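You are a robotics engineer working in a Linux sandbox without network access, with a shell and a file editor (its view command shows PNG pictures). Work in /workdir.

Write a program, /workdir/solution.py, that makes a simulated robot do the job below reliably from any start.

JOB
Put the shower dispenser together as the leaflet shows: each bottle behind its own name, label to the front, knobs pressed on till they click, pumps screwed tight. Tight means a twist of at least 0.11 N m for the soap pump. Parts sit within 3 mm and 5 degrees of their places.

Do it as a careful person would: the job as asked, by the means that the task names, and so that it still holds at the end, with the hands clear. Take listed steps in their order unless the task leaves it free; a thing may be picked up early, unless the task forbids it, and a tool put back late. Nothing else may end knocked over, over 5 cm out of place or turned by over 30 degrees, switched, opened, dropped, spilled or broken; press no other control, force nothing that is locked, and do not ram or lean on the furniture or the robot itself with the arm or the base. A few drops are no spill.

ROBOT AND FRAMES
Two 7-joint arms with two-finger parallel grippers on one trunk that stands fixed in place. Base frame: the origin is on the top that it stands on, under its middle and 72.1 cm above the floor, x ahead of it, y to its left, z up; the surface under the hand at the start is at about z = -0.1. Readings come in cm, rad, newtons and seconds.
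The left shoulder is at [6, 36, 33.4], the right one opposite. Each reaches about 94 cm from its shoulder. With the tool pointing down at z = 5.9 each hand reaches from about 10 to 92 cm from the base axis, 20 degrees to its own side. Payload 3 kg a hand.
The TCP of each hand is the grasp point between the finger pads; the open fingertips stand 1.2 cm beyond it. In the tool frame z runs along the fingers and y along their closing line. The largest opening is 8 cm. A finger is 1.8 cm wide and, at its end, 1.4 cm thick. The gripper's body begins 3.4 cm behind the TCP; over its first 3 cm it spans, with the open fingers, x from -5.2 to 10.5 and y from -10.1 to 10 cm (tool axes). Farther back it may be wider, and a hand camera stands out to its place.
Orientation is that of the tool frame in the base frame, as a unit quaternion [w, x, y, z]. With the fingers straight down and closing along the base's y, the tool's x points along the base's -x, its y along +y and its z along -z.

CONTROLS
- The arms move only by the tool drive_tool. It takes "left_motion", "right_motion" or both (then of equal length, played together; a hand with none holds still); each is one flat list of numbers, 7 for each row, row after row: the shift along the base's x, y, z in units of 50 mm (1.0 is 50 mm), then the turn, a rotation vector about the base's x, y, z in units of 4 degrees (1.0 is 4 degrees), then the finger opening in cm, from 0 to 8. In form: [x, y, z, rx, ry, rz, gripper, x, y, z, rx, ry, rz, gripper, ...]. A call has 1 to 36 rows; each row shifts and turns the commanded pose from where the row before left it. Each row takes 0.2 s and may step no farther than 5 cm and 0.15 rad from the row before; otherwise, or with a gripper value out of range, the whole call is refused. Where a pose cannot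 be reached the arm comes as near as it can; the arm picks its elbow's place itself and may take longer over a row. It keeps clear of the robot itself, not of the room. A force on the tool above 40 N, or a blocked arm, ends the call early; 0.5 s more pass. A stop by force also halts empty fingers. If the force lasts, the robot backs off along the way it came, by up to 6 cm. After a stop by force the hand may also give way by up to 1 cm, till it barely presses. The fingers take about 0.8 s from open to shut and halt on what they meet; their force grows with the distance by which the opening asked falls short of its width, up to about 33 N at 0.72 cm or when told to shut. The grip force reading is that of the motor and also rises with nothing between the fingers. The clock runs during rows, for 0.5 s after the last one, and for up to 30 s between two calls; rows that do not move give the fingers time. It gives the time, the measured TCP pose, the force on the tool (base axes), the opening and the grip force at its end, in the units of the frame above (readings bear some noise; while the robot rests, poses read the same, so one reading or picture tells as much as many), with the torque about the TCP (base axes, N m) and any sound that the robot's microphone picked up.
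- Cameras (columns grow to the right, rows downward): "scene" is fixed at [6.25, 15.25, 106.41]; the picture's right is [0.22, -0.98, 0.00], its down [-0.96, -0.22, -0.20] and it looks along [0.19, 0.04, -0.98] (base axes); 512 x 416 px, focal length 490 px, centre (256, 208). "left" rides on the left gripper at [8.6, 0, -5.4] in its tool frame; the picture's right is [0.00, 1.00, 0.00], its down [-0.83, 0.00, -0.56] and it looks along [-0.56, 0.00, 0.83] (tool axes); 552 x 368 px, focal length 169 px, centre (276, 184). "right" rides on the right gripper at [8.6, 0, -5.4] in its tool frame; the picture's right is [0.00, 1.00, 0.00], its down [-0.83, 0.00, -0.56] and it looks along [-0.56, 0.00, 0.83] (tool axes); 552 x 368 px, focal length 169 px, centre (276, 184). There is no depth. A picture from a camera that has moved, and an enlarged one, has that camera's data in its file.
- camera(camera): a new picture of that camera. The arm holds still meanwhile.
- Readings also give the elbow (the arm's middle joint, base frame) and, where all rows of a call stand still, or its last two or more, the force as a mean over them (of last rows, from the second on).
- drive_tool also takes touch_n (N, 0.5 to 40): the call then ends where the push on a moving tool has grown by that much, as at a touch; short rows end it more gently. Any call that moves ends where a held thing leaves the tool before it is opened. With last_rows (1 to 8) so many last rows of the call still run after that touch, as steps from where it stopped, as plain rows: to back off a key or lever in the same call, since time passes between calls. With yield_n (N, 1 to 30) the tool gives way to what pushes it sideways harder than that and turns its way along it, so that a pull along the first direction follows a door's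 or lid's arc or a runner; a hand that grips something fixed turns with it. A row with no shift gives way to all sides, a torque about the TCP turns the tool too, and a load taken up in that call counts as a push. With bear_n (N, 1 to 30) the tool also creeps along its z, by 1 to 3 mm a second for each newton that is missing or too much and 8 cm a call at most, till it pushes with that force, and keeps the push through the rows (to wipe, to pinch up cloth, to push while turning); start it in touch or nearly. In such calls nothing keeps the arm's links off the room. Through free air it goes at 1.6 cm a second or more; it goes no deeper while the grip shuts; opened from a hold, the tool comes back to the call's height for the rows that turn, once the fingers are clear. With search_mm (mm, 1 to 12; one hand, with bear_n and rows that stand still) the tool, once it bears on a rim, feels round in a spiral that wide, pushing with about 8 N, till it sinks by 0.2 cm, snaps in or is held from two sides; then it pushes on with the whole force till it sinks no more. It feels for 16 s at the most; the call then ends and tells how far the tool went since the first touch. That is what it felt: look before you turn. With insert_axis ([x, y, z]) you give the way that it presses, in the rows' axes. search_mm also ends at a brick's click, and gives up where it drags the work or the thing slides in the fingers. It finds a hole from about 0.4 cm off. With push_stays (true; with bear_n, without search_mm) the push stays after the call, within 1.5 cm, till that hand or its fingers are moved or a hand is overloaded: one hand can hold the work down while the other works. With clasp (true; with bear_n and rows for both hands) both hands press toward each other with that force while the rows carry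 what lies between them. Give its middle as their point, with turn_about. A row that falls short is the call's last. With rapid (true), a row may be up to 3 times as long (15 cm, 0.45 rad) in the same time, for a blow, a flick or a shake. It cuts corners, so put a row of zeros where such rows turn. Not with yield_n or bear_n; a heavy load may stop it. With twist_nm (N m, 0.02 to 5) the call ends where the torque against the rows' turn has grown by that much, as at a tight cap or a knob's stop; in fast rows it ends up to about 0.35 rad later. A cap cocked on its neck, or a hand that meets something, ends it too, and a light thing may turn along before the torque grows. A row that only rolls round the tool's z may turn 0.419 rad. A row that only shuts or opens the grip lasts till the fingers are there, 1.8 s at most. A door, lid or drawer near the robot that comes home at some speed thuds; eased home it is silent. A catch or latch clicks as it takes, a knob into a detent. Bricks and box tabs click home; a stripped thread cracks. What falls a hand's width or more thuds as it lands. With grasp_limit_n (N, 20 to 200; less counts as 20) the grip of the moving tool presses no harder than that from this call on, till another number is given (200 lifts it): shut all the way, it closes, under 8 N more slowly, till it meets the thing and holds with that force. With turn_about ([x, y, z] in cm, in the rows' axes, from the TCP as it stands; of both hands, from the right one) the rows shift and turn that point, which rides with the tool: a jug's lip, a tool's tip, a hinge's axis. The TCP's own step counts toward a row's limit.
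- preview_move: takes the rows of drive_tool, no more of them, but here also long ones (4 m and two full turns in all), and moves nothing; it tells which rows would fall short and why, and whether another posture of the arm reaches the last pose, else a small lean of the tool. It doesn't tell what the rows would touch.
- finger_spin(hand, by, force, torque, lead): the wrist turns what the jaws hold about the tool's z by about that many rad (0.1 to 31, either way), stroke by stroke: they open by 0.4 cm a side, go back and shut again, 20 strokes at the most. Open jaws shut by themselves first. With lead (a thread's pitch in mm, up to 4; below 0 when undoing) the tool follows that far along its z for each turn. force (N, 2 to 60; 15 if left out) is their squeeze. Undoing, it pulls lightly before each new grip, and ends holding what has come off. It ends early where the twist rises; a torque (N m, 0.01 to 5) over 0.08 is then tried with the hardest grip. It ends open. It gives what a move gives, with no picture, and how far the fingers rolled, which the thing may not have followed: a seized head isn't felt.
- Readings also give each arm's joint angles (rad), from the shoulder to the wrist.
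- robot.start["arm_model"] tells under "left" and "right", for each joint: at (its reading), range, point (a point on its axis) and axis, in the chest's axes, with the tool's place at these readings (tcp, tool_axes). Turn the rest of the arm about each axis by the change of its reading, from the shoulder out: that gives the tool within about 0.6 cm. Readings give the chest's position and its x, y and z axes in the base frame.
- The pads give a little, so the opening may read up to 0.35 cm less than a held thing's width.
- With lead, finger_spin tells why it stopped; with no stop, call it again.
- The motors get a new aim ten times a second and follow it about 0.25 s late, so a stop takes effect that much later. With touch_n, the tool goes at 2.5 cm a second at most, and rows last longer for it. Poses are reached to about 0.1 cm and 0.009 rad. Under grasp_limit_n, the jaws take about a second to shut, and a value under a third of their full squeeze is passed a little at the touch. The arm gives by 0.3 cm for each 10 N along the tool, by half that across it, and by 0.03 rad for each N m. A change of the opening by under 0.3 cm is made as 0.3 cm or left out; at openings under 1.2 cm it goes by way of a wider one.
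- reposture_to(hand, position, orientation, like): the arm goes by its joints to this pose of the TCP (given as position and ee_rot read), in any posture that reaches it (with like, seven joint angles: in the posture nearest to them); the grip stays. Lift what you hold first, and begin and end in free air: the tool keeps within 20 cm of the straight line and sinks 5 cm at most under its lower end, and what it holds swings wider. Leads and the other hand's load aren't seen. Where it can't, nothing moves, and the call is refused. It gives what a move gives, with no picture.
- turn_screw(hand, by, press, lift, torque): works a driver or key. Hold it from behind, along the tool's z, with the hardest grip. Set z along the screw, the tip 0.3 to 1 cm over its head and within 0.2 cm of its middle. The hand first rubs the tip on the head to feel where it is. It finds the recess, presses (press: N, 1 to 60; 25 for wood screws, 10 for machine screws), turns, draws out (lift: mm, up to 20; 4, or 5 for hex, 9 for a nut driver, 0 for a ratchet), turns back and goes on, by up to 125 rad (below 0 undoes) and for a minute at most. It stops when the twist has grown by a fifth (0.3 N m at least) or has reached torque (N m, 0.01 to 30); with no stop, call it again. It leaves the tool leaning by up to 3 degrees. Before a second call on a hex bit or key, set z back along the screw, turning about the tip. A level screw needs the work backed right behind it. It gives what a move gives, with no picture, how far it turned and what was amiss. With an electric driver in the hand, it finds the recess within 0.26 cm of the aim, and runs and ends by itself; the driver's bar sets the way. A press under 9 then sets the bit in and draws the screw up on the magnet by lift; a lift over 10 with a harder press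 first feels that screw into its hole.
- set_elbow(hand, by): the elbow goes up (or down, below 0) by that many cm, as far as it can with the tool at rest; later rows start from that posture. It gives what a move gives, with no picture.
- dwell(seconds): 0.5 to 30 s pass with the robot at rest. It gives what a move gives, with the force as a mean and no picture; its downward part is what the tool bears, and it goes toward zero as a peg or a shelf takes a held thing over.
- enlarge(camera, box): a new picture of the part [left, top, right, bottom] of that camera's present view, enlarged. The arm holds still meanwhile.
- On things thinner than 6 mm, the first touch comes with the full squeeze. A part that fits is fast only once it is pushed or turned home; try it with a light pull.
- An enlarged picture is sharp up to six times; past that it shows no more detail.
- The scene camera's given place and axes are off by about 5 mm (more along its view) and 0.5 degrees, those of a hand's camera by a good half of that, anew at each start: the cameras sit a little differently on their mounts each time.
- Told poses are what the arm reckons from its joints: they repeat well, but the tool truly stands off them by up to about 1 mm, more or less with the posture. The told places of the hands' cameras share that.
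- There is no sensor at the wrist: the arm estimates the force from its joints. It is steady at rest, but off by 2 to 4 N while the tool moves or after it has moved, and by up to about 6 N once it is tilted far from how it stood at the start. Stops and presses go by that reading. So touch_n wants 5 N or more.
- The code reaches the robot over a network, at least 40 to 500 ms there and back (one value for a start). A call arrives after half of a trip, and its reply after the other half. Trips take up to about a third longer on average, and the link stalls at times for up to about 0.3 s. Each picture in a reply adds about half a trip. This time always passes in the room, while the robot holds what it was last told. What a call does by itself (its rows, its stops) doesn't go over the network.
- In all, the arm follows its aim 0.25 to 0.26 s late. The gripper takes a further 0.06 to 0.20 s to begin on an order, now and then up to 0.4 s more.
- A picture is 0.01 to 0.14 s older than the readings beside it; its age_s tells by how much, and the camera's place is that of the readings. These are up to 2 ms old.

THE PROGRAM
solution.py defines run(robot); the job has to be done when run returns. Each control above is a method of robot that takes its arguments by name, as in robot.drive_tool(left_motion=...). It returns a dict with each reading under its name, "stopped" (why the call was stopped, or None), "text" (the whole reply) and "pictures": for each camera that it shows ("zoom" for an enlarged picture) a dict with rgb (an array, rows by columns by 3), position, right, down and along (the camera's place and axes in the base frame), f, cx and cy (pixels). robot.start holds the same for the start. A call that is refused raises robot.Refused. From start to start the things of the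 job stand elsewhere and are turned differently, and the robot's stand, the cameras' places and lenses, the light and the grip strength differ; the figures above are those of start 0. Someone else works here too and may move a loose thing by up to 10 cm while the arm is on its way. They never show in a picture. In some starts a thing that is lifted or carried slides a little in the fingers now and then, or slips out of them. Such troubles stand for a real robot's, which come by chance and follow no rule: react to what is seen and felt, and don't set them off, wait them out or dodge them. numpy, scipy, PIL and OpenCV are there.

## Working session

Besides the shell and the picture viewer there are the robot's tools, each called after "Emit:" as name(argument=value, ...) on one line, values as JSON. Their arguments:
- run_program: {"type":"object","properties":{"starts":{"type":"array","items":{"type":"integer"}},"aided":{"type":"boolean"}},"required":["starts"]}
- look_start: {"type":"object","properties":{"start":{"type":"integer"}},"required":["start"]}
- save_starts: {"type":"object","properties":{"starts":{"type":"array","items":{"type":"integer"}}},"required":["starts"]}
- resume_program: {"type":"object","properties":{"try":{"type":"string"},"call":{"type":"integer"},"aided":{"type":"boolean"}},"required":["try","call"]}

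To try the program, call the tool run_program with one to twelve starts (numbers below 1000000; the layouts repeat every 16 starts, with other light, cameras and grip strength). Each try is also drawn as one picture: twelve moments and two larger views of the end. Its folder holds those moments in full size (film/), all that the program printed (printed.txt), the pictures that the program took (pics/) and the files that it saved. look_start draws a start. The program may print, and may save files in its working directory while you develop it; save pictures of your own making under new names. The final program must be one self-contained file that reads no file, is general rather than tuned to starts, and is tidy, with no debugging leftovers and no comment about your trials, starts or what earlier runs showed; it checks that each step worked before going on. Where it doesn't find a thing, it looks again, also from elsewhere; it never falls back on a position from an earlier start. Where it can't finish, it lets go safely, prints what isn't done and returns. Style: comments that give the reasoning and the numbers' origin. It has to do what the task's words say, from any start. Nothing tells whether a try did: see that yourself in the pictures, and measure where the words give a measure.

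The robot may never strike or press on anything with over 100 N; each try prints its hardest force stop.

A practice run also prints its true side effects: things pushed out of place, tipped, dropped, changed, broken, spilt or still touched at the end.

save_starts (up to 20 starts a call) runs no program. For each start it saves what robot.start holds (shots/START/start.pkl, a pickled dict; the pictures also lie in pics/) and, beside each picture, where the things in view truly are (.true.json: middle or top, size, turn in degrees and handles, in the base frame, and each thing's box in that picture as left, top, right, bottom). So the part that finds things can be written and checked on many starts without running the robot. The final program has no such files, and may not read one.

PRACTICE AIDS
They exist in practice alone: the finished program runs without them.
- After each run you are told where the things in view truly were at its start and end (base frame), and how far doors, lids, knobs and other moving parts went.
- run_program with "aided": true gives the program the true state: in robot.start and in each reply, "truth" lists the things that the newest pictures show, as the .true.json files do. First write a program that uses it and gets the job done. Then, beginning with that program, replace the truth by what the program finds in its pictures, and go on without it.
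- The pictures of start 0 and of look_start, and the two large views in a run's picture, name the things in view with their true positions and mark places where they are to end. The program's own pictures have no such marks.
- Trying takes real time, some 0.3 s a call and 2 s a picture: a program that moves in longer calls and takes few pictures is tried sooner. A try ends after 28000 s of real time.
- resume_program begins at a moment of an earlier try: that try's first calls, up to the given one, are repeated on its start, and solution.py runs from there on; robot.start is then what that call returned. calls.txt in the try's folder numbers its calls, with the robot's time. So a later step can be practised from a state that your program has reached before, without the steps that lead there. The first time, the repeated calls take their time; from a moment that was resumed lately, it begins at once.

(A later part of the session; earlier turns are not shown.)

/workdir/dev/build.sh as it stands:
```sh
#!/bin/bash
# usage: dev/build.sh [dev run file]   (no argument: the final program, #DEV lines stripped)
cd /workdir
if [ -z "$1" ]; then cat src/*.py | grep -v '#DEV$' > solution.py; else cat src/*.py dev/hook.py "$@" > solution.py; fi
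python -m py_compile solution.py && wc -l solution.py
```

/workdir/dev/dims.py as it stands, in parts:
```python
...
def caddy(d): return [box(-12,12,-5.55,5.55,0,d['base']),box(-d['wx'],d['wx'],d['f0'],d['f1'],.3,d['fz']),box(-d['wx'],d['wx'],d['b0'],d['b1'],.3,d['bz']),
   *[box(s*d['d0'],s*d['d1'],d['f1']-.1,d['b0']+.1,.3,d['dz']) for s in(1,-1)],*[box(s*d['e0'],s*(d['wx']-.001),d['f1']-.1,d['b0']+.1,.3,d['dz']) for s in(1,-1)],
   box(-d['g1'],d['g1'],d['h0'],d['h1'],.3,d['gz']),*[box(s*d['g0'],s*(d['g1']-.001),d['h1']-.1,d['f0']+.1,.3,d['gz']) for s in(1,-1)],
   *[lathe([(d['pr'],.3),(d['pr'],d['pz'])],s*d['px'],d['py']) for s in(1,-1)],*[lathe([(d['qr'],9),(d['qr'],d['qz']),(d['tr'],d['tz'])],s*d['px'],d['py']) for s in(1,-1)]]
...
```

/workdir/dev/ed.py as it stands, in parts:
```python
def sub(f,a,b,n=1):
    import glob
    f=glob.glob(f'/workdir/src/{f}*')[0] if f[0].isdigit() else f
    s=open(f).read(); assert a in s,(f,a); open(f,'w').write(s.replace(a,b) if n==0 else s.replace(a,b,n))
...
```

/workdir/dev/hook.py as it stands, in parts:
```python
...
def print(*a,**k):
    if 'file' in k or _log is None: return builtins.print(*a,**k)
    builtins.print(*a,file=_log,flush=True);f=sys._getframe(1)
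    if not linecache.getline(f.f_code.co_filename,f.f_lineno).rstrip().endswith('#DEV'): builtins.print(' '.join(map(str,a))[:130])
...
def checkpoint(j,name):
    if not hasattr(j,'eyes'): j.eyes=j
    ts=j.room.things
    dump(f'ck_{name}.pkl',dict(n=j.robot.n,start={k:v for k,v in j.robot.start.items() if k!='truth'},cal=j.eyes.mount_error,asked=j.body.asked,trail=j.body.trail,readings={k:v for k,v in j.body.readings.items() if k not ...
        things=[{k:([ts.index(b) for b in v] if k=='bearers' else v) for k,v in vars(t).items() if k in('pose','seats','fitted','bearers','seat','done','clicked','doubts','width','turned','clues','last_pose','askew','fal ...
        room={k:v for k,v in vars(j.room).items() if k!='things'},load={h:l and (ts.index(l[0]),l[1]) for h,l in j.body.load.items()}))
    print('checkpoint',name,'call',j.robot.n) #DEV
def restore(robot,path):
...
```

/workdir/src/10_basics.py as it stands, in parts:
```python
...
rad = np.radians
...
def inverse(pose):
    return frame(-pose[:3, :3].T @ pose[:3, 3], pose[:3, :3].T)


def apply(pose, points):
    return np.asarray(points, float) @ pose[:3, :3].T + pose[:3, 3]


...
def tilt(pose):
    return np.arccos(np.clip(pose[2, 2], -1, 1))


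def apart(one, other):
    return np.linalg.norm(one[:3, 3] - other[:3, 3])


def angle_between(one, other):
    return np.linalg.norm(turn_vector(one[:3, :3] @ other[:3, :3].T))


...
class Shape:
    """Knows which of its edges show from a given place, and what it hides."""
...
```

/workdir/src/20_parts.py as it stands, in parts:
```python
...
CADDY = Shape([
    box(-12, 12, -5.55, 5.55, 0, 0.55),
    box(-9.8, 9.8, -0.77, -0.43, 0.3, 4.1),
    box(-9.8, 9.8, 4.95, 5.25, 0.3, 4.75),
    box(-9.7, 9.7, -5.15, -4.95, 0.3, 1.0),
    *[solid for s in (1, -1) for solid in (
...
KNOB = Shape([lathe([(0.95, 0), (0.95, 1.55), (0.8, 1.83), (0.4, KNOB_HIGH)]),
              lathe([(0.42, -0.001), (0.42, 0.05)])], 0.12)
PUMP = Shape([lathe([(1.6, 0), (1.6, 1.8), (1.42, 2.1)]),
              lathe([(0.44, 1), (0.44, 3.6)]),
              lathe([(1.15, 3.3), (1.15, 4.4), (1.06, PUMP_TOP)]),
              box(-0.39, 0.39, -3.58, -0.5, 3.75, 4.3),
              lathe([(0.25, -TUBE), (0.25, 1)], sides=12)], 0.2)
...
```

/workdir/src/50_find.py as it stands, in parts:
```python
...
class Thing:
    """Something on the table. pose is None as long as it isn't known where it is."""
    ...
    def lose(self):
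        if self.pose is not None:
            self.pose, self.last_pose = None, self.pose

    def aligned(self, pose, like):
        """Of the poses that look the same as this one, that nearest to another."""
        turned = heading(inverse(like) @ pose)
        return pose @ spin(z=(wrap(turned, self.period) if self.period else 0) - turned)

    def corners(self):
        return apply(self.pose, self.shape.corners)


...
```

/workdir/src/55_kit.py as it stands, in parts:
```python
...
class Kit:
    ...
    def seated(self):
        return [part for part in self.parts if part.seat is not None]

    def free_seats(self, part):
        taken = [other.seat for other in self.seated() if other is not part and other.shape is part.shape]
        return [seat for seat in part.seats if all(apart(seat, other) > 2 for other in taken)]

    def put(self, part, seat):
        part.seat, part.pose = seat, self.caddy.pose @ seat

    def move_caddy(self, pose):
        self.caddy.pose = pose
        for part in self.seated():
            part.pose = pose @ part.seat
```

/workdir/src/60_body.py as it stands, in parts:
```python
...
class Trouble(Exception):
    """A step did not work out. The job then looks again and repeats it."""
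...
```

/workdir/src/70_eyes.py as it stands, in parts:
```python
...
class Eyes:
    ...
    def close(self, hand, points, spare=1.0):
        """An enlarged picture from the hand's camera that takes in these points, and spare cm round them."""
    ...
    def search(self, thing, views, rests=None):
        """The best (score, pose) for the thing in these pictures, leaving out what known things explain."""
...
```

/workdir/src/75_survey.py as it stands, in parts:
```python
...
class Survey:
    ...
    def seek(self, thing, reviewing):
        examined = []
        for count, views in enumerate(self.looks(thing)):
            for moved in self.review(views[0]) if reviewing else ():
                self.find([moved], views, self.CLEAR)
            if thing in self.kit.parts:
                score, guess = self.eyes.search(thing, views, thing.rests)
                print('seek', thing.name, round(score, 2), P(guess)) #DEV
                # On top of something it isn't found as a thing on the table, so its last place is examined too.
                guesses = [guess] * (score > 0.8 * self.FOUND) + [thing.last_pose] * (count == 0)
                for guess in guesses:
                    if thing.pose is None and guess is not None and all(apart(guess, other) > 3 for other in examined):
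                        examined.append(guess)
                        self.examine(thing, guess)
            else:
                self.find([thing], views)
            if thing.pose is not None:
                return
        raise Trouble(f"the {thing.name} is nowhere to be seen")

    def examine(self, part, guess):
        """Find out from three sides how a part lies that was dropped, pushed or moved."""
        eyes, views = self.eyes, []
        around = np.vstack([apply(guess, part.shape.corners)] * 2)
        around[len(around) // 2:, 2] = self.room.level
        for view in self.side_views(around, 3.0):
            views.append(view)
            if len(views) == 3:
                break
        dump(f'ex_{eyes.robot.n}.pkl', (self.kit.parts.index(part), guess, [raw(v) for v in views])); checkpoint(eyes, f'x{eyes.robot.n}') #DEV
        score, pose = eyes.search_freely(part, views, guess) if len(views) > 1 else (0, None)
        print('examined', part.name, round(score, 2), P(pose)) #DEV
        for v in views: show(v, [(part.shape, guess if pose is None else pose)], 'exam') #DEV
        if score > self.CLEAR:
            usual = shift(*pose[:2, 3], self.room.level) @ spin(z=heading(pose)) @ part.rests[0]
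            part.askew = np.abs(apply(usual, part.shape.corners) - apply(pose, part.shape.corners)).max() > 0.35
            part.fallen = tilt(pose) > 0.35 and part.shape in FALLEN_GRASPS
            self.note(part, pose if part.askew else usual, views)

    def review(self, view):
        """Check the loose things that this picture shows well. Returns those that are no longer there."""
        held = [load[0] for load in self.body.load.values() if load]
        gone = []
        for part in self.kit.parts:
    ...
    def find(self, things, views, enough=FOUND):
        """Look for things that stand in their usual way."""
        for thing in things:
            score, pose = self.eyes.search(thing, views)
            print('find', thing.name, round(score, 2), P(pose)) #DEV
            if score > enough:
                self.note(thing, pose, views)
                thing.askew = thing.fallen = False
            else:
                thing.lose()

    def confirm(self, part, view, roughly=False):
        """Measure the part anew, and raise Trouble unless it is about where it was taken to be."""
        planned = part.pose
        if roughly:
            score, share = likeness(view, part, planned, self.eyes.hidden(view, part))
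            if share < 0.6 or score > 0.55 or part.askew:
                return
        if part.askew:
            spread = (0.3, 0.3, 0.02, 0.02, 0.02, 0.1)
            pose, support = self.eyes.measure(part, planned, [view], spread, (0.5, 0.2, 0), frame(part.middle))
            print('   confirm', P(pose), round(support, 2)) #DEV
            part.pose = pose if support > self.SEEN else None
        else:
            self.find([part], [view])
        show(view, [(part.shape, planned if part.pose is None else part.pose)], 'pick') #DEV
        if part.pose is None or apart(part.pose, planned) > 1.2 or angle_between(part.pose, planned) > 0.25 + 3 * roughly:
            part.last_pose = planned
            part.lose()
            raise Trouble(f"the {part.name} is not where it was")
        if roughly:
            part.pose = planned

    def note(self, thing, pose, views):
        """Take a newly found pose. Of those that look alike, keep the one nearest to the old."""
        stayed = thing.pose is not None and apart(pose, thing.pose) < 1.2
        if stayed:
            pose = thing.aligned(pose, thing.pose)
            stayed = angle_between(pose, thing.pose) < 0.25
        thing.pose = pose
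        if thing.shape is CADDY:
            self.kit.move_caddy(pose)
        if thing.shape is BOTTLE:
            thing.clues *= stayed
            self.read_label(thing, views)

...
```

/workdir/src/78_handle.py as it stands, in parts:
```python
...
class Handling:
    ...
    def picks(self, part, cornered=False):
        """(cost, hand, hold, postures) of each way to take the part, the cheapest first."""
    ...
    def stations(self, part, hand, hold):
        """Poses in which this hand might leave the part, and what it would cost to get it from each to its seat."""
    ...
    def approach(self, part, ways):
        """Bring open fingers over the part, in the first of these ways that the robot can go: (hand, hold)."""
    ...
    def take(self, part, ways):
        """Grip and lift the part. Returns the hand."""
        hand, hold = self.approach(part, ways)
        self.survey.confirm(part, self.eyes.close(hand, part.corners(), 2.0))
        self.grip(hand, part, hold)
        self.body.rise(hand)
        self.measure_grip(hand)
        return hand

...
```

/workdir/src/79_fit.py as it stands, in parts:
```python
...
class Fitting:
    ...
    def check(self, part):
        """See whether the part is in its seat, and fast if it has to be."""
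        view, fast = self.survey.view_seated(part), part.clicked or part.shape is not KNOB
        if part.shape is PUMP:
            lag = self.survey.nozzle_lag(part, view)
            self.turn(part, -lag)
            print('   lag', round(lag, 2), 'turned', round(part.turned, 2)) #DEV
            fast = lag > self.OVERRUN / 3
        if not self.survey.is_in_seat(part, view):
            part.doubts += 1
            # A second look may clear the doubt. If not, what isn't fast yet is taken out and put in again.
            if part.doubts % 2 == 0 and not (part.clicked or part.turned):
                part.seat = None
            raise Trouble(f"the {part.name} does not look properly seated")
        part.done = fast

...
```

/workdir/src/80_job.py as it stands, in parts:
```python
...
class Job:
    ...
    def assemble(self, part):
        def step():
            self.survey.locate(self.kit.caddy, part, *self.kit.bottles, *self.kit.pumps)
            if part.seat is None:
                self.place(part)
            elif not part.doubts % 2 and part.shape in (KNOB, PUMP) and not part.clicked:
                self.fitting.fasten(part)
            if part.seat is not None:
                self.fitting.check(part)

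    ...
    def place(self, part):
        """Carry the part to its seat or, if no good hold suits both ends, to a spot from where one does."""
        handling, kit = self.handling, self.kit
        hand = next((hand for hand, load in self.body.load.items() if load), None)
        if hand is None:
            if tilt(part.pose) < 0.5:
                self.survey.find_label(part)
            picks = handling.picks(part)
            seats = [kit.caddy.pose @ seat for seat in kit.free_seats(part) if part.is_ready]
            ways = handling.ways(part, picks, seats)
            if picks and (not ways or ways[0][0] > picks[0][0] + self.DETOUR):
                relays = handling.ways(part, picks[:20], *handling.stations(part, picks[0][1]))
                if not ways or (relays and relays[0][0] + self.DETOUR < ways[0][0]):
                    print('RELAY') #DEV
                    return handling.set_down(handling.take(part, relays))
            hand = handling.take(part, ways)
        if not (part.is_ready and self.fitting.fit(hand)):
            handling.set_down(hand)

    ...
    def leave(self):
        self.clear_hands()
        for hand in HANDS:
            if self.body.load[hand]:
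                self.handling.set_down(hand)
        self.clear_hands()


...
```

```bash
cd /workdir; cat dev/hook.py dev/r0.py; echo ------; cat dev/r1.py; echo ------; cat dev/fake.py; echo -----; cat dev/kin.py; echo -----; cat dev/kck.py; cat dev/par.sh dev/ed.py
```

```text
# ---- development hooks (never in the final file)
import pickle, time, sys
np.set_printoptions(precision=2,suppress=True,linewidth=200)
import builtins,linecache
_log=open('log.txt','w') if __name__ not in('lib','__main__') else None
def print(*a,**k):
    if 'file' in k or _log is None: return builtins.print(*a,**k)
    builtins.print(*a,file=_log,flush=True);f=sys._getframe(1)
    if not linecache.getline(f.f_code.co_filename,f.f_lineno).rstrip().endswith('#DEV'): builtins.print(' '.join(map(str,a))[:130])
def dump(name,obj): pickle.dump(obj,open(name,'wb'))
def raw(v): return dict(rgb=v.rgb,f=v.f,cx=v.centre[0]+.5,cy=v.centre[1]+.5,position=v.told[:3,3],right=v.told[:3,0],down=v.told[:3,1],along=v.told[:3,2],camera=v.camera,opening=v.opening,robot=np.packbits(v.robot),cal=v.mount_error.copy())
def P(T): return 'None' if T is None else f"[{T[0,3]:.2f} {T[1,3]:.2f} {T[2,3]:.2f} yaw {np.degrees(heading(T)):.1f} tilt {np.degrees(tilt(T)):.1f}]"
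class Proxy:
    """counts calls; keeps the first start on resume"""
    def __init__(s,robot,start=None,n=0):
        s._r=robot; s.start=start or robot.start; s.Refused=robot.Refused; s.n=n; s.seen={}; s.last={}; s.log=open('trace.txt','w')
    def __getattr__(s,k):
        def f(**a):
            s.n+=1
            try: r=getattr(s._r,k)(**a)
            except s.Refused as e:
                s.n-=1;print('   ',s.n,k,s.last.get(a.get('hand','')+'_joint angles'),'REFUSED',e,{x:np.round(v,2).tolist() if isinstance(v,list) else v for x,v in a.items() if 'motion' not in x and x!='orientation'},file=s.log,flush=True); raise
            h=a.get('hand') or ('left' if 'left_motion' in a else 'right')
            b={x:(np.round(np.reshape(v,(-1,7)).sum(0)[:6]*[5,5,5,4,4,4],2).tolist(),len(v)//7,v[-1]) if 'motion' in x else np.round(v,2).tolist() if isinstance(v,list) else v for x,v in a.items() if x not in('orientation',)}
            rest=' | '.join(l for l in r['text'].split('\n') if not l.startswith(('left_','right_','chest','t:','truth','stops so far','head pan','left joints allow','right joints allow')))[:400] if k not in('camera','enlarge') else ''
            print(s.n,r.get('t'),k,b,'->',r.get(h+'_position'),'F',r.get(h+'_ft_force'),'M',r.get(h+'_ft_torque'),'w',r.get(h+'_gripper_width'),r.get(h+'_grasp_force'),rest,file=s.log,flush=True)
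            for t in r.get('truth') or []:
                old=s.seen.setdefault(t['name'],[]);c=np.array(t['centre'])
                if not any(np.linalg.norm(c-o[0])<.35 and abs(t.get('tilt',0)-o[1])<4 for o in old):
                    old.append((c,t.get('tilt',0)))
                    if not any(s.last.get(x+'_grasp_force',0)>8 and np.linalg.norm(c-s.last[x+'_position'])<9 for x in HANDS) or 'heard' in r['text']: print('   TRUTH',t['name'],t['centre'],t['yaw'],t.get('tilt'),file=s.log,flush=True)
            s.last.update(r)
            return r
        return f
def checkpoint(j,name):
    if not hasattr(j,'eyes'): j.eyes=j
    ts=j.room.things
    dump(f'ck_{name}.pkl',dict(n=j.robot.n,start={k:v for k,v in j.robot.start.items() if k!='truth'},cal=j.eyes.mount_error,asked=j.body.asked,trail=j.body.trail,readings={k:v for k,v in j.body.readings.items() if k not in('pictures','truth')},
        things=[{k:([ts.index(b) for b in v] if k=='bearers' else v) for k,v in vars(t).items() if k in('pose','seats','fitted','bearers','seat','done','clicked','doubts','width','turned','clues','last_pose','askew','fallen')} for t in ts],
        room={k:v for k,v in vars(j.room).items() if k!='things'},load={h:l and (ts.index(l[0]),l[1]) for h,l in j.body.load.items()}))
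    print('checkpoint',name,'call',j.robot.n) #DEV
def restore(robot,path):
    c=pickle.load(open(path,'rb'));j=Job(Proxy(robot,c['start'],c['n']));ts=j.room.things
    for t,d in zip(ts,c['things']):
        for k,v in d.items():
            if k=='facing': t.clues=np.array([1.,0,0,0])*v; t.done=d.get('seat') is not None
            elif k=='last_seen': t.last_pose=None if v is None else frame(v-t.shape.middle)
            elif k!='width': setattr(t,k,[ts[i] for i in v] if k=='bearers' else v)
    vars(j.room).update(c['room']);j.body.asked=c['asked'];j.body.trail=c.get('trail',j.body.trail);j.body.readings.update(c['readings']);j.body.readings.update(robot.start)
    for h in HANDS:
        j.eyes.mount_error[h][:]=c['cal'][h];l=c['load'][h];j.body.load[h]=l and (ts[l[0]],l[1])
    return j
_n=[0]
def show(v,placed,tag,room=None):
    im=v.rgb.copy()
    for sh,T in placed:
        s=Sighting(v,sh,lambda x:inverse(v.pose)@T,[p for p in room.placed() if p[1] is not T] if room else ());s.search(None,0)
        if len(s.points)==0: continue
        for p,q in zip(s.start,s.pull(s.moved(None),max(1,.025*s.px_per_cm))[1]): cv2.circle(im,tuple((p*8).astype(int)),7,(0,255,0) if q>.4 else (0,80,255),-1,cv2.LINE_AA,3)
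    _n[0]+=1;cv2.imwrite(f'v{_n[0]:03d}_{tag}.jpg',im[...,::-1])
------
def run(robot):
    j=restore(robot,'/workdir/runs/028_start4/ck_t65.pkl');b=j.body;a=b.arms['right']
    q0=b.joints('right');print(q0)
    def go(q):
        try: b.swing('right',[q]);return True
        except NoWay: return False
    for goal in ([0.4,-0.44,0.01,2.87,0.01,0.64,1.51],[-0.14,-0.21,-0.19,2.1,-0.41,1.12,-0.25]):
        for n in (1,2,4):
            qs=np.linspace(q0,goal,n+1);k=0
            while k<n and go(qs[k+1]): k+=1
            print(n,'reached',k,b.joints('right'))
            while k>0 and go(qs[k-1]): k-=1
            print('  back',k)
        for s in (.8,.65,.5,.35):
            ok=go(q0+s*(np.array(goal)-q0));print('share',s,ok)
            if ok: print(go(q0));break
------
from lib import *
class Fake:
    class Refused(Exception): pass
    def __init__(s,st): s.start=st
def true_pose(t):
    T=shift(t['centre'][0],t['centre'][1],t['foot_top_z'][0])@spin(z=rad(t['yaw']))
    return T@shift(0,1,TUBE) if 'pump' in t['name'] else T
def fake_job(s):
    st,T=shot(s);j=Job(Fake(st))
    first=[j.eyes.view(p,c) for c,p in st['pictures'].items()]
    j.room.table,j.room.width=find_table(first)
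    by=lambda n:[true_pose(t) for t in T if n in t['name']]
    for n,ts in (('caddy',[j.kit.caddy]),('leaflet',[j.kit.leaflet]),('dish',[j.kit.dish]),('shampoo',j.kit.bottles[:1]),('condi',j.kit.bottles[1:2]),('body',j.kit.bottles[2:]),('bar',[j.kit.bar]),('knob',j.kit.knobs),('pump',j.kit.pumps)):
        for t,p in zip(ts,by(n)): t.pose=p
    j.room.level=j.kit.caddy.pose[2,3];j.room.unseen=0
    j.kit.rack.pose=shift(*np.mean([p.pose[:2,3] for p in j.kit.pumps],0),j.room.level)@spin(z=heading(j.kit.pumps[0].pose))
    return j
def load(r,cal=None):
    v=View(r,r['camera'],r['cal'] if cal is None else cal.get(r['camera'],np.zeros(6)),r['opening']);v.colours=Colours(v.rgb);v.robot=np.unpackbits(r['robot'])[:v.rgb[...,0].size].reshape(v.rgb.shape[:2])>0;return v
def ck_job(path):
    c=pickle.load(open(path,'rb'));os.makedirs('/tmp/w',exist_ok=True);cwd=os.getcwd();os.chdir('/tmp/w')
    j=restore(Fake(c['readings']),os.path.join(cwd,path));os.chdir(cwd);return j
def pic(j,path,cam):
    d=json.load(open(path[:-4]+'.json'));d['rgb']=cv2.imread(path)[...,::-1];return j.eyes.view(d,cam)
def lastpic(run,n):
    "file of the picture taken at the program's call n"
    k=sum(1 for l in open(f'{run}/trace.txt') if l.split()[0].isdigit() and int(l.split()[0])<=n and l.split()[2] in('camera','enlarge'))
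    return sorted((f for f in glob.glob(f'{run}/pics/*.png') if '/000_' not in f),key=lambda f:int(os.path.basename(f).split('_')[0]))[k-1]
-----
# offline kinematic run of the whole job (no vision): python kin.py [-v] [-m seed] layouts...
from fake import *
import traceback
class Kin:
    class Refused(Exception): pass
    def __init__(s,j): s.j=j;s.start=j.robot.start;s.n=0;s.q={h:j.body.joints(h) for h in HANDS};s.w={h:8. for h in HANDS};s.swings=0
    def reply(s,stopped=None):
        s.n+=1;r=dict(text='heard: snap',stopped=stopped)
        for h in HANDS:
            T=s.j.body.arms[h].tool_pose(s.q[h])[0]
            r.update({h+'_joint angles':s.q[h],h+'_position':T[:3,3],h+'_ee_rot':np.roll(Rotation.from_matrix(T[:3,:3]).as_quat(),1),h+'_gripper_width':s.w[h],h+'_ft_torque':0})
        return r
    def dwell(s,**k): return s.reply()
    def reposture_to(s,hand,like,**k): s.q[hand]=np.array(like);s.swings+=1;return s.reply()
    def track(s,k):
        h='left' if 'left_motion' in k else 'right';a=s.j.body.arms[h];q=s.q[h];T=a.tool_pose(q)[0];bad=False
        about=apply(inverse(T),T[:3,3]+k.get('turn_about',np.zeros(3)))
        for r in np.reshape(k[h+'_motion'],(-1,7)):
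            if np.any(r[:6]):
                p=apply(T,about)+5*r[:3];R=turn(rad(4*r[3:6]))@T[:3,:3];T=frame(p-R@about,R)
                qq,ok=a.solve(T,[q],spare=.005);q=qq[0];bad|=not ok[0]
        return h,q,T,r[6],bad
    def preview_move(s,**k): return dict(text='fall short' if s.track(k)[4] else 'ok')
    def drive_tool(s,**k):
        h,s.q[h],T,w,bad=s.track(k)
        if w>0: s.w[h]=w
        elif not s.j.body.load[h]: s.w[h]-=s.j.handling.GAPE if s.w[h]>s.j.handling.GAPE else 0
        return s.reply()
def kin_job(s,move=0):
    j=fake_job(s);k=j.kit;rng=np.random.default_rng([s,move]);j.room.cruise=BOTTLE_HIGH;j.room.bar_rest=k.bar.pose
    if s==5: k.knobs[1].pose=shift(14.82,-46.65,j.room.level)
    for t in k.parts:
        if t.pose is None: t.pose=shift(*apply(k.rack.pose,(rng.uniform(-6,6),-8,0))[:2],j.room.level)
    for i,t in zip(rng.permutation(3),k.bottles): t.seats=[shift((i-1)*PITCH,ROW_Y,FLOOR)];t.clues[0]=1
    for p in k.pumps: p.bearers=[k.rack]
    if move:
        for t in [k.caddy,k.dish,*k.bottles,*k.knobs]:
            for _ in range(20):
                T=shift(*(rng.uniform(3,10)*unit(rng.normal(size=2))))@t.pose@spin(z=rng.normal(0,.2) if t in(k.caddy,k.dish) else rng.uniform(0,7))
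                pts=apply(T,t.shape.points)
                if Blocks(j.room.placed([t])+j.body.fixed).gap(pts[None],np.zeros(len(pts)))[0]>2.5 and j.room.is_over_table(T[:3,3],6): t.pose=T;break
    j.robot=j.body.robot=Kin(j);j.body.readings.update(j.robot.reply())
    S=j.survey;none=lambda *a,**k:None
    j.eyes.wide=j.eyes.close=S.find=S.confirm=S.measure_caddy=j.handling.measure_grip=none
    S.review=lambda *a:[];S.nozzle_lag=lambda *a:.5;S.is_in_seat=lambda *a:True
    return j
import lib
def quiet(verbose):
    out=[]
    def pr(*a,**k):
        out.append(' '.join(map(str,a)))
        if verbose: builtins.print(*a)
    lib.print=pr;lib.show=lib.checkpoint=lib.dump=lambda *a,**k:None
    return out
def brief(out):
    r=[]
    for l in out:
        w=l.split()
        if l.startswith('take'): i=[k for k,x in enumerate(w) if x in HANDS][0];r.append(w[i][0]+w[i+1][:3])
        elif l.startswith('   no way'): r.append('n')
        elif l.startswith('   preview'): r.append('p')
        elif ': ' in l and not l.startswith(' '): r.append('!'+l.split(': ',1)[1][-28:])
    return ' '.join(r)[:230]
if __name__=='__main__':
    args=sys.argv[1:];out=quiet('-v' in args);move=0
    if '-v' in args: args.remove('-v')
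    if args[0]=='-m': move=int(args[1]);args=args[2:]
    for s in map(int,args):
        j=kin_job(s,move);t0=time.time();res=[];ok='OK'
        for t in j.kit.parts:
            out.clear()
            if not j.assemble(t):
                ok='FAIL';j.body.load={h:None for h in HANDS};j.kit.put(t,j.kit.free_seats(t)[0]);out.insert(0,'x: FAILED')
            res.append(t.name.split()[-1][:2]+' '+brief(out))
        builtins.print(s,ok,' | '.join(res),f'[{j.robot.n} calls {j.robot.swings} swings {time.time()-t0:.0f}s]',flush=True)
-----
# kinematic continuation from a checkpoint: python kck.py ck [part index]
from kin import *
import resource
def kin_ck(path):
    j=ck_job(path);j.robot=j.body.robot=Kin(j);j.robot.w={h:j.body.opening(h) for h in HANDS};j.body.readings.update(j.robot.reply())
    S=j.survey;none=lambda *a,**k:None
    j.eyes.wide=j.eyes.close=S.find=S.confirm=S.measure_caddy=j.handling.measure_grip=S.find_label=none
    S.review=lambda *a:[];S.nozzle_lag=lambda *a:.5;S.is_in_seat=lambda *a:True
    return j
if __name__=='__main__':
    j=kin_ck(sys.argv[1]);quiet(True);j.ATTEMPTS=3
    t=j.kit.parts[int(sys.argv[2])];t0=time.time()
    print(j.assemble(t),time.time()-t0,resource.getrusage(resource.RUSAGE_SELF).ru_maxrss/1e3,'MB')
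#!/bin/bash
# par.sh script opts -- items : splits the items over two processes
export OMP_NUM_THREADS=1 OPENBLAS_NUM_THREADS=1
cmd=(); while [ "$1" != "--" ]; do cmd+=("$1"); shift; done; shift
a=();b=();i=0; for x in "$@"; do if (( i++ % 2 )); then b+=($x); else a+=($x); fi; done
timeout 570 python "${cmd[@]}" "${a[@]}" > /tmp/a.txt 2>&1 & timeout 570 python "${cmd[@]}" "${b[@]}" > /tmp/b.txt 2>&1; wait; cat /tmp/a.txt /tmp/b.txt
def sub(f,a,b,n=1):
    import glob
    f=glob.glob(f'/workdir/src/{f}*')[0] if f[0].isdigit() else f
    s=open(f).read(); assert a in s,(f,a); open(f,'w').write(s.replace(a,b) if n==0 else s.replace(a,b,n))
def cut(f,a,b,new):
    """replace from a up to (not including) b; b=None: to the end"""
    import glob
    f=glob.glob(f'/workdir/src/{f}*')[0]
    s=open(f).read(); i=s.index(a); k=len(s) if b is None else s.index(b,i+1); open(f,'w').write(s[:i]+new+s[k:])
```

```bash
cd /workdir/dev && python - <<'EOF'
from ed import *
sub('80','if tilt(part.pose) < 0.5:\n                self.survey.find_label','if not part.fallen:\n                self.survey.find_label')
sub('80','*handling.stations(part, picks[0][1]))','*handling.stations(part, *picks[0][1:3]))')
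sub('80','            if part.seat is not None:\n                self.fitting.check','            if part.seat is not None and not part.done:\n                self.fitting.check')
sub('79','''            # A second look may clear the doubt. If not, what isn't fast yet is taken out and put in again.
            if part.doubts % 2 == 0 and not (part.clicked or part.turned):
                part.seat = None
''','''            # A second look may clear the doubt. If not, what isn't fast yet is treated as if it had been dropped.
            if part.doubts % 2 == 0 and not (part.clicked or part.turned):
                part.seat = None
                part.lose()
''')
sub('55','''    def put(self, part, seat):
        part.seat, part.pose = seat, self.caddy.pose @ seat
''','''    def put(self, part, seat):
        part.seat, part.pose, part.askew = seat, self.caddy.pose @ seat, False

    def seat_under(self, part):
        """The free seat that the part is in, within 3 mm and 5 degrees, or None. A loose knob stands higher."""
        for seat in self.free_seats(part) * bool(part.facing):
            off = inverse(self.caddy.pose @ seat) @ part.pose
            angle, rise = (tilt(off), 1.0) if part.shape is KNOB else (angle_between(off, np.eye(4)), 0.3)
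            if np.hypot(*off[:2, 3]) < 0.3 and abs(off[2, 3]) < rise and angle < rad(5):
                return seat
        return None

    def dispenser(self):
        """The caddy with all that is in it, as one thing to look for."""
        solids = [apply(part.seat, solid) for part in self.seated() for solid in part.shape.solids]
        return Thing("caddy", Shape(CADDY.solids + solids, 0.5), "print", self.caddy.rests) if solids else self.caddy
''')
sub('75','''            self.note(part, pose if part.askew else usual, views)
''','''            self.note(part, pose if part.askew else usual, views)
            seat = self.kit.seat_under(part) if self.kit.caddy.pose is not None else None
            if seat is not None:
                self.kit.put(part, seat)
                part.done = part.shape not in (KNOB, PUMP)
''')
sub('75','''            score, pose = self.eyes.search(thing, views)
            print('find\'''','''            score, pose = self.eyes.search(self.kit.dispenser() if thing.shape is CADDY else thing, views)
            print('find\'''')
sub('75','guesses = [guess] * (score > 0.8 * self.FOUND)','guesses = [guess] * bool(score > 0.8 * self.FOUND)')
EOF
cat lib.py | head -30; cd /workdir && dev/build.sh dev/r0.py; cat dev/r0.py; cd dev; ./par.sh kin.py -- 0 1 4 5 7 9
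```

```text
import sys,glob,pickle,json,os,time
sys.path.insert(0,'/workdir/dev')
for _f in sorted(glob.glob('/workdir/src/*.py')): exec(compile(open(_f).read(),_f,'exec'))
exec(open('/workdir/dev/hook.py').read())
from mont import mont
np.set_printoptions(precision=3,suppress=True,linewidth=180)
def draw(ss,x,scale=1):
    ims={}
    for s in ss:
        im=ims.setdefault(id(s.view),cv2.resize(s.view.rgb,None,fx=scale,fy=scale));s.search(x,0)
        if len(s.points)==0: continue
        su=s.pull(s.moved(x),1.2)[1]
        for p,q in zip(s.start,su): cv2.circle(im,tuple((((p+.5)*scale-.5)*8).astype(int)),6,(0,255,0) if q>.4 else (0,80,255),-1,cv2.LINE_AA,3)
    return list(ims.values())
def overlay(v,placed,scale=1):
    return draw([Sighting(v,sh,lambda x,T=T:inverse(v.pose)@T) for sh,T in placed],None,scale)[0]
def shot(s):
    st=pickle.load(open(f'/workdir/shots/{s}/start.pkl','rb'));T={}
    for d in os.listdir('/workdir/shots'):
      if int(d)%16==s%16:
        for c in ('scene','left','right'):
            for t in json.load(open(f'/workdir/shots/{d}/pics/000_{c}.true.json'))['things']: T[(t['name'],tuple(t['centre']))]=t
    return st,list(T.values())
2564 solution.py
0 OK di r1.1 | bo l1.4 | bo l3.1 | bo l2.0 | ba l0.5 | kn r0.2 | kn r2.0 | pu r0.1 | pu r0.1 | pu l0.3 [297 calls 47 swings 22s]
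4 OK di r5.2 | bo r0.1 | bo r0.1 | bo l0.2 | ba l0.2 | kn l0.3 | kn r2.5 | pu r0.6 | pu r0.6 | pu r0.3 [293 calls 41 swings 32s]
7 OK di r6.6 | bo r0.6 | bo r1.7 | bo l0.1 | ba l0.1 | kn r6.0 | kn r4.6 | pu r1.7 | pu r1.8 | pu r1.9 [309 calls 45 swings 62s]
1 OK di r0.7 | bo l2.7 | bo l1.1 | bo r2.4 | ba l0.7 | kn r3.9 | kn r0.4 | pu r0.0 | pu r0.1 | pu r0.2 [299 calls 45 swings 24s]
5 OK di r3.5 l0.8 | bo l0.3 | bo l1.3 | bo l0.1 | ba l3.2 | kn l4.5 | kn r4.7 | pu r1.7 | pu r1.8 | pu r1.9 [328 calls 53 swings 54s]
9 OK di l2.0 | bo r2.3 | bo r2.8 n l3.6 n r3.2 n l4.3 n r4.7 n l4.0 n r4.9 | bo l1.1 | ba r2.0 | kn r4.1 | kn r0.5 | pu l0.2 | pu l0.4 | pu r1.1 [318 calls 66 swings 51s]
```

```bash
cd /workdir; ls runs/028_start7 | head -50; sed -n 158,166p runs/028_start7/calls.txt | cut -c1-200
cat > dev/r1.py <<'EOF'
def run(robot):
    j=restore(robot,'/workdir/runs/028_start7/ck_t171.pkl');j.robot.n=162
    for p in j.kit.bottles:
        checkpoint(j,j.kit.parts.index(p))
        if not p.done: print(p.name,j.assemble(p))
    j.leave()
EOF
dev/build.sh dev/r1.py
```

```text
cal.pkl
calls.txt
ck_0.pkl
ck_1.pkl
ck_t171.pkl
ck_t177.pkl
ck_t91.pkl
film
film.png
log.txt
pics
printed.txt
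solution.py
survey.pkl
trace.txt
v001_pick.jpg
v002_grip.jpg
v003_grip.jpg
v004_pick.jpg
v005_grip.jpg
v006_caddy.jpg
v007_grip.jpg
v008_caddy.jpg
v009_seat.jpg
v010_pick.jpg
158 354.4 s drive_tool
159 356.6 s drive_tool
160 358.7 s drive_tool
161 360.8 s drive_tool
162 362.1 s drive_tool
163 364.0 s drive_tool
164 365.6 s reposture_to
165 367.2 s reposture_to
166 368.6 s dwell
2570 solution.py
```

Emit:
resume_program(try="028_start7", call=162, aided=true)

```text
start 7: the program ran to its end; ended at 664 s after 168 calls; force stops 0; side effects: none; picture: runs/030_start7/film.png
truly, at the start (base frame, cm): dispenser caddy middle [33.5, -24.8, 5.2], turned -98.0 degrees; drip dish middle [17.9, -46.3, -0.1], turned -94.0 degrees; shampoo bottle middle [18.1, 6.4, 5.1], turned -72.0 degrees; conditioner bottle middle [14.1, 15.3, 5.1], turned -76.0 degrees; body wash bottle middle [13.9, -10.7, 5.1], turned -60.0 degrees; locking bar middle [36.3, 6.3, 0.5], turned -92.0 degrees; lock knob middle [28.1, -43.2, 0.2], turned -92.0 degrees; lock knob middle [24.5, -52.4, 0.2], turned -115.0 degrees; soap pump middle [34.6, -43.7, 6.4], turned -92.0 degrees; soap pump middle [34.4, -50.7, 6.4], turned -92.0 degrees; soap pump middle [34.2, -57.7, 6.4], turned -92.0 degrees; leaflet middle [58.3, -19.9, 12.4], turned -97.0 degrees
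truly, at the end (base frame, cm): dispenser caddy middle [33.5, -24.8, 5.2], turned -98.0 degrees; drip dish middle [30.8, -24.4, 0.7], turned -98.0 degrees; shampoo bottle middle [36.7, -18.4, 5.9], turned -99.0 degrees; conditioner bottle middle [35.8, -25.1, 5.9], turned -98.0 degrees; body wash bottle middle [34.8, -31.9, 5.9], turned -99.0 degrees; locking bar middle [36.3, 6.3, 0.5], turned -92.0 degrees; lock knob middle [28.1, -43.2, 0.2], turned -92.0 degrees; lock knob middle [24.5, -52.4, 0.2], turned -115.0 degrees; soap pump middle [34.6, -43.7, 6.4], turned -92.0 degrees; soap pump middle [34.4, -50.7, 6.4], turned -92.0 degrees; soap pump middle [34.2, -57.7, 6.4], turned -92.0 degrees; leaflet middle [58.3, -19.9, 12.4], turned -97.0 degrees
shampoo bottle True
conditioner bottle: the conditioner bottle is not where it was
conditioner bottle True
body wash bottle True
```

```bash
cd /workdir; cut -c1-170 runs/030_start7/log.txt | head -90; grep -c . runs/030_start7/trace.txt; grep -E "TRUTH|heard" runs/030_start7/trace.txt | cut -c1-160 | tail -22; ls runs/030_start7/*.jpg
```

```text
checkpoint 1 call 162
seek shampoo bottle 0.55 [17.52 5.48 -0.70 yaw 17.6 tilt 0.0]
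checkpoint x181 call 181
      trial [17.59 5.44 -0.81 yaw 16.8 tilt 0.1] 0.84 0.72
      trial [15.38 5.48 14.12 yaw 112.0 tilt 161.6] 0.31 0.18
      trial [16.49 7.56 12.76 yaw 17.0 tilt 160.4] 0.35 0.22
      trial [16.91 4.92 14.47 yaw 107.4 tilt 173.0] 0.37 0.2
      trial [17.32 4.97 12.69 yaw 17.7 tilt 168.7] 0.36 0.24
      trial [17.59 5.45 -0.81 yaw -163.2 tilt 0.1] 0.84 0.72
      trial [17.59 5.44 -0.81 yaw 16.8 tilt 0.1] 0.84 0.72
      trial [20.30 7.88 -0.78 yaw -163.6 tilt 24.3] 0.45 0.34
      trial [17.51 3.87 12.46 yaw 90.5 tilt 159.8] 0.34 0.22
      trial [17.38 5.60 11.09 yaw 18.3 tilt 175.1] 0.37 0.26
      trial [18.47 5.32 1.47 yaw 107.9 tilt 14.0] 0.35 0.26
      trial [18.75 5.41 0.34 yaw 9.9 tilt 12.1] 0.34 0.26
examined shampoo bottle 0.72 [17.59 5.45 -0.81 yaw -163.2 tilt 0.1]
   label shampoo bottle [0.51 0.   0.97 1.  ] [ 786. 2249.  841.  709.] [-0.02  1.   -0.94 -1.  ]
take shampoo bottle right 0.56 [0.00 0.00 10.70 yaw 120.0 tilt 180.0] [ 1.3   0.14 -0.    2.63  0.    0.37 -2.66]
   legs 2 drift [-0.03 -0.    0.03  0.    0.01 -0.   -0.01]
find shampoo bottle 0.75 [17.61 5.54 -0.73 yaw -72.9 tilt 0.0]
   label shampoo bottle [0. 0. 1. 0.] [   0.    0. 1308.    0.] [ 1.   -0.94 -1.   -0.02]
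   width 2.38
   grip [-0.   -0.02  0.03] [-0.5  -0.22  0.81] 0.78
   legs 2 drift [ 0.02 -0.   -0.02 -0.   -0.01  0.   -0.  ] [ 0.76 -0.23 -0.28  2.87 -0.12  0.5  -2.94]
   caddy [0.06 -0.07 0.01 yaw 0.0 tilt 0.0] 0.72 [0.06 -0.07 0.01 yaw 0.1 tilt 0.0] 0.72
   grip [-0.01 -0.02 -0.  ] [ 0.07  0.19 -0.39] 0.84
   lowered [0.05 0.00 -0.10 yaw 0.0 tilt 0.4] [3.1 0.  2.7] True
   caddy [0.01 0.10 -0.06 yaw -0.0 tilt 0.0] 0.75 [0.01 0.10 -0.06 yaw -0.0 tilt 0.0] 0.75
   seat shampoo bottle [0.06 -0.06 -0.01 yaw -0.4 tilt 0.0] 0.83 [0.01 -0.01 -0.12 yaw -0.6 tilt 0.1] 0.84
   label shampoo bottle [0. 1. 0. 0.] [1342. 1002.    0.    0.] [ 1.   -1.   -1.   -0.02]
shampoo bottle True
checkpoint 2 call 218
find conditioner bottle 0.85 [14.14 15.14 -0.71 yaw 104.6 tilt 0.0]
   label conditioner bottle [0. 0. 0. 1.] [   0.    0.    0. 2114.] [ 0.  0.  0. -1.]
find conditioner bottle 0.81 [14.16 15.22 -0.72 yaw 104.5 tilt 0.0]
   label conditioner bottle [0.99 0.   0.   1.  ] [1396.    0.    0. 1179.] [-0.99  0.    0.   -1.  ]
conditioner bottle: the conditioner bottle is not where it was
TROUBLE at call 226
checkpoint t226 call 226
seek conditioner bottle 0.62 [14.12 15.22 -0.70 yaw 14.4 tilt 0.0]
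checkpoint x242 call 242
      trial [14.11 15.21 -0.81 yaw 14.3 tilt 0.2] 0.83 0.76
      trial [14.11 15.21 -0.81 yaw 104.3 tilt 0.2] 0.83 0.76
      trial [12.64 15.77 9.54 yaw 116.6 tilt 160.4] 0.35 0.26
      trial [12.35 19.68 0.70 yaw 15.3 tilt 38.8] 0.37 0.24
      trial [14.11 15.21 -0.81 yaw 104.3 tilt 0.2] 0.83 0.76
      trial [12.99 13.01 11.47 yaw -114.5 tilt 160.9] 0.3 0.19
      trial [14.20 14.31 9.77 yaw -109.9 tilt 171.5] 0.33 0.24
      trial [13.29 11.87 9.78 yaw -144.0 tilt 151.3] 0.27 0.16
      trial [12.69 13.07 10.10 yaw 114.3 tilt 156.8] 0.33 0.22
      trial [13.97 16.21 10.33 yaw 15.6 tilt 168.1] 0.35 0.27
      trial [14.12 15.23 8.22 yaw 104.3 tilt 179.9] 0.79 0.69
      trial [14.23 15.30 -1.25 yaw 104.2 tilt 5.0] 0.48 0.4
examined conditioner bottle 0.76 [14.11 15.21 -0.81 yaw 14.3 tilt 0.2]
   label conditioner bottle [1. 1. 0. 0.] [3863. 1081.    0.  823.] [-1.   -0.99 -0.    1.  ]
take conditioner bottle right 1.32 [0.00 0.00 10.70 yaw -60.0 tilt 162.8] [1.32 0.4  0.05 2.14 0.2  0.86 0.45]
   legs 2 drift [-0.01  0.    0.01 -0.   -0.01  0.01  0.01]
find conditioner bottle 0.79 [14.14 15.25 -0.71 yaw -75.6 tilt 0.0]
   label conditioner bottle [0. 0. 0. 0.] [0. 0. 0. 0.] [ 1.   -1.   -0.99 -0.  ]
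   width 2.38
   grip [-0.08 -0.02  0.07] [-0.2   0.08  0.2 ] 0.85
   legs 2 drift [-0.04  0.    0.05  0.    0.01 -0.   -0.01] [ 0.71 -0.22 -0.38  2.78 -0.12  0.87  0.06]
   caddy [-0.03 0.03 -0.02 yaw -0.0 tilt 0.0] 0.75 [-0.03 0.03 -0.02 yaw -0.0 tilt 0.0] 0.75
   grip [-0.02 -0.01 -0.03] [-0.14  0.1   0.29] 0.81
   lowered [0.04 0.08 -0.03 yaw 0.1 tilt 0.2] [ 0.1 -0.3  2.6] True
   caddy [0.01 -0.03 -0.00 yaw 0.1 tilt 0.0] 0.75 [0.01 -0.03 -0.00 yaw 0.1 tilt 0.0] 0.75
   seat conditioner bottle [0.01 -0.01 0.00 yaw 0.0 tilt 0.0] 0.84 [-0.00 -0.01 0.04 yaw -0.0 tilt 0.2] 0.85
   label conditioner bottle [0.   0.   0.   0.38] [1401.    0.    0. 1099.] [ 1.   -1.   -0.99  0.24]
conditioner bottle True
checkpoint 3 call 277
find body wash bottle 0.79 [13.79 -10.79 -0.74 yaw -59.7 tilt 0.0]
   label body wash bottle [0. 0. 0. 1.] [   0.    0.    0. 1226.] [ 0.   -0.36 -0.09 -1.  ]
find body wash bottle 0.82 [13.87 -10.86 -0.74 yaw -60.0 tilt 0.0]
   label body wash bottle [0. 1. 0. 0.] [   0. 1918.    0.    0.] [ 0.   -1.   -0.09 -1.  ]
find body wash bottle 0.76 [13.95 -10.74 -0.76 yaw -58.8 tilt 0.0]
   label body wash bottle [0. 0. 1. 1.] [   0.    0. 1543.  770.] [ 0. -1. -1. -1.]
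take body wash bottle left 0.18 [0.00 0.00 10.70 yaw 150.0 tilt 180.0] [ 1.4   0.23  0.    2.48 -0.    0.42 -0.15]
   legs 2 drift [-0.07 -0.    0.06  0.   -0.02 -0.01  0.01]
find body wash bottle 0.84 [13.91 -10.80 -0.77 yaw -60.5 tilt 0.0]
   label body wash bottle [0. 0. 0. 1.] [   0.    0.    0. 1365.] [ 0. -1. -1. -1.]
   width 2.38
   grip [-0.06  0.09 -0.01] [ 0.05  0.33 -0.99] 0.77
   legs 2 drift [-0.04  0.    0.06 -0.   -0.04  0.    0.02] [ 1.17  0.78  0.    1.36  0.    0.99 -1.09]
   caddy [0.01 0.05 -0.02 yaw -0.0 tilt 0.0] 0.73 [-0.00 0.04 -0.02 yaw -0.2 tilt 0.0] 0.72
   grip [-0.   -0.01  0.01] [ 0.    0.42 -0.44] 0.8
   lowered [0.00 -0.03 -0.02 yaw -0.4 tilt 0.4] [1.2 1.2 1.8] True
   caddy [-0.03 0.00 0.02 yaw 0.0 tilt 0.0] 0.73 [-0.03 0.00 0.02 yaw 0.0 tilt 0.0] 0.73
   seat body wash bottle [-0.00 -0.04 0.00 yaw -0.3 tilt 0.0] 0.8 [0.00 -0.08 -0.02 yaw 0.2 tilt 0.2] 0.8
   label body wash bottle [0.   0.   0.   0.56] [1315.    0.    0.  976.] [ 1. -1. -1. -1.]
body wash bottle True
193
   TRUTH conditioner bottle [14.1, 15.3, 5.1] -76.0 0
   TRUTH body wash bottle [13.9, -10.7, 5.1] -60.0 0
   TRUTH locking bar [36.3, 6.3, 0.5] -92.0 0
   TRUTH lock knob [28.1, -43.2, 0.2] -92.0 0
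   TRUTH lock knob [24.5, -52.4, 0.2] -115.0 0
   TRUTH soap pump [34.6, -43.7, 6.4] -92.0 0
   TRUTH soap pump [34.4, -50.7, 6.4] -92.0 0
   TRUTH soap pump [34.2, -57.7, 6.4] -92.0 0
   TRUTH leaflet [58.3, -19.9, 12.4] -97.0 0
   TRUTH shampoo bottle [17.5, 5.5, 22.3] -74.0 0
   TRUTH shampoo bottle [36.7, -18.4, 22.4] -98.0 0
   TRUTH shampoo bottle [36.8, -18.3, 10.9] -98.0 0
   TRUTH shampoo bottle [36.7, -18.4, 5.9] -99.0 0
   TRUTH conditioner bottle [8.3, 3.3, 24.8] -79.0 4
   TRUTH conditioner bottle [35.8, -25.2, 22.4] -98.0 0
   TRUTH conditioner bottle [35.6, -25.1, 10.8] -98.0 0
   TRUTH conditioner bottle [35.8, -25.1, 5.9] -98.0 0
   TRUTH body wash bottle [13.9, -10.7, 22.5] -58.0 0
   TRUTH body wash bottle [27.8, -17.6, 32.2] -74.0 0
   TRUTH body wash bottle [34.7, -31.9, 22.3] -98.0 0
   TRUTH body wash bottle [34.8, -31.8, 10.8] -98.0 0
   TRUTH body wash bottle [34.8, -31.9, 5.9] -98.0 0
runs/030_start7/v001_exam.jpg
runs/030_start7/v002_exam.jpg
runs/030_start7/v003_exam.jpg
runs/030_start7/v004_pick.jpg
runs/030_start7/v005_grip.jpg
runs/030_start7/v006_caddy.jpg
runs/030_start7/v007_grip.jpg
runs/030_start7/v008_caddy.jpg
runs/030_start7/v009_seat.jpg
runs/030_start7/v010_pick.jpg
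runs/030_start7/v011_pick.jpg
runs/030_start7/v012_exam.jpg
runs/030_start7/v013_exam.jpg
runs/030_start7/v014_exam.jpg
runs/030_start7/v015_pick.jpg
runs/030_start7/v016_grip.jpg
runs/030_start7/v017_caddy.jpg
runs/030_start7/v018_grip.jpg
runs/030_start7/v019_caddy.jpg
runs/030_start7/v020_seat.jpg
runs/030_start7/v021_pick.jpg
runs/030_start7/v022_pick.jpg
runs/030_start7/v023_pick.jpg
runs/030_start7/v024_pick.jpg
runs/030_start7/v025_grip.jpg
runs/030_start7/v026_caddy.jpg
runs/030_start7/v027_grip.jpg
runs/030_start7/v028_caddy.jpg
runs/030_start7/v029_seat.jpg
```

```bash
cd /workdir/dev && python - <<'EOF'
from ed import *
sub('75','''        if part.pose is None or apart(part.pose, planned) > 1.2 or angle_between(part.pose, planned) > 0.25 + 3 * roughly:
''','''        if part.pose is None or not part.has_stayed(planned, part.pose):
''')
sub('75','''        if roughly:
            part.pose = planned
''','''        if roughly:
            part.pose = part.aligned(planned, part.pose)
''')
sub('75','''        stayed = thing.pose is not None and apart(pose, thing.pose) < 1.2
        if stayed:
            pose = thing.aligned(pose, thing.pose)
            stayed = angle_between(pose, thing.pose) < 0.25
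        thing.pose = pose
''','''        stayed = thing.pose is not None and thing.has_stayed(thing.pose, pose)
        thing.pose = pose = thing.aligned(pose, thing.pose) if stayed else pose
''')
sub('50','''    def corners(self):
''','''    def has_stayed(self, before, after):
        return apart(before, after) < 1.2 and angle_between(self.aligned(after, before), before) < 0.3

    def corners(self):
''')
sub('78','''        hand, hold = self.approach(part, ways)
        self.survey.confirm(part, self.eyes.close(hand, part.corners(), 2.0))
''','''        planned = part.pose
        hand, hold = self.approach(part, ways)
        self.survey.confirm(part, self.eyes.close(hand, part.corners(), 2.0))
        if angle_between(part.pose, planned) > 0.7:
            raise Trouble(f"the label of the {part.name} is on another side than it seemed")
''')
EOF
cd ..; grep -nE "^(16[6-9]|17[0-3]) " runs/028_start7/trace.txt | cut -c1-220
```

```text
189:166 None enlarge {'camera': 'right', 'box': [160, 109, 395, 266]} -> None F None M None w None None 
190:167 354.4 drive_tool {'right_motion': ([0.02, -0.07, 0.0, 0.21, 0.09, -0.12], 3, 3.8)} -> [18.07, 6.32, 13.16] F [1.6, 0.5, 2.5] M [-0.03, 0.17, 0.01] w 3.76 0.2 
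191:168 356.6 drive_tool {'right_motion': ([0.01, -0.03, -3.21, 0.21, 0.09, -0.12], 7, 3.8), 'touch_n': 7.0} -> [18.1, 6.31, 9.89] F [1.8, 0.4, 1.7] M [-0.06, 0.01, 0.07] w 3.76 0.1 
192:169 358.7 drive_tool {'right_motion': ([0.0, 0.0, 0.0, 0.0, 0.0, 0.0], 4, 0.0), 'grasp_limit_n': 200.0} -> [18.09, 6.31, 9.9] F [1.7, 0.8, 1.7] M [-0.09, -0.01, 0.05] w 2.38 27.9 
193:170 360.8 drive_tool {'right_motion': ([0.0, 0.0, 3.26, 0.0, 0.0, 0.0], 4, 0.0), 'touch_n': 12.0} -> [18.11, 6.26, 13.18] F [0.2, 0.1, 0.6] M [-0.03, -0.02, -0.2] w 2.38 27.7 
194:171 362.1 drive_tool {'right_motion': ([-0.07, 0.01, 13.95, 0.05, -0.11, 0.1], 6, 0.0)} -> [18.03, 6.3, 20.53] F [1.7, 0.4, 1.3] M [-0.18, 0.02, -0.17] w 0.0 21.5 stopped in row 4 (right hand): the held thing left th
197:172 364.0 drive_tool {'right_motion': ([0.0, 0.0, 0.0, 0.0, 0.0, 0.0], 4, 1.0)} -> [18.03, 6.3, 20.56] F [1.4, 0.9, 1.2] M [-0.24, 0.12, -0.26] w 1.0 0.1 
198:173 365.6 reposture_to {'hand': 'left', 'position': [54.86, 18.23, 48.0]} -> [54.87, 18.27, 48.0] F [-1.4, -0.4, -0.2] M [0.09, -0.12, -0.15] w 0.98 0.1 
```

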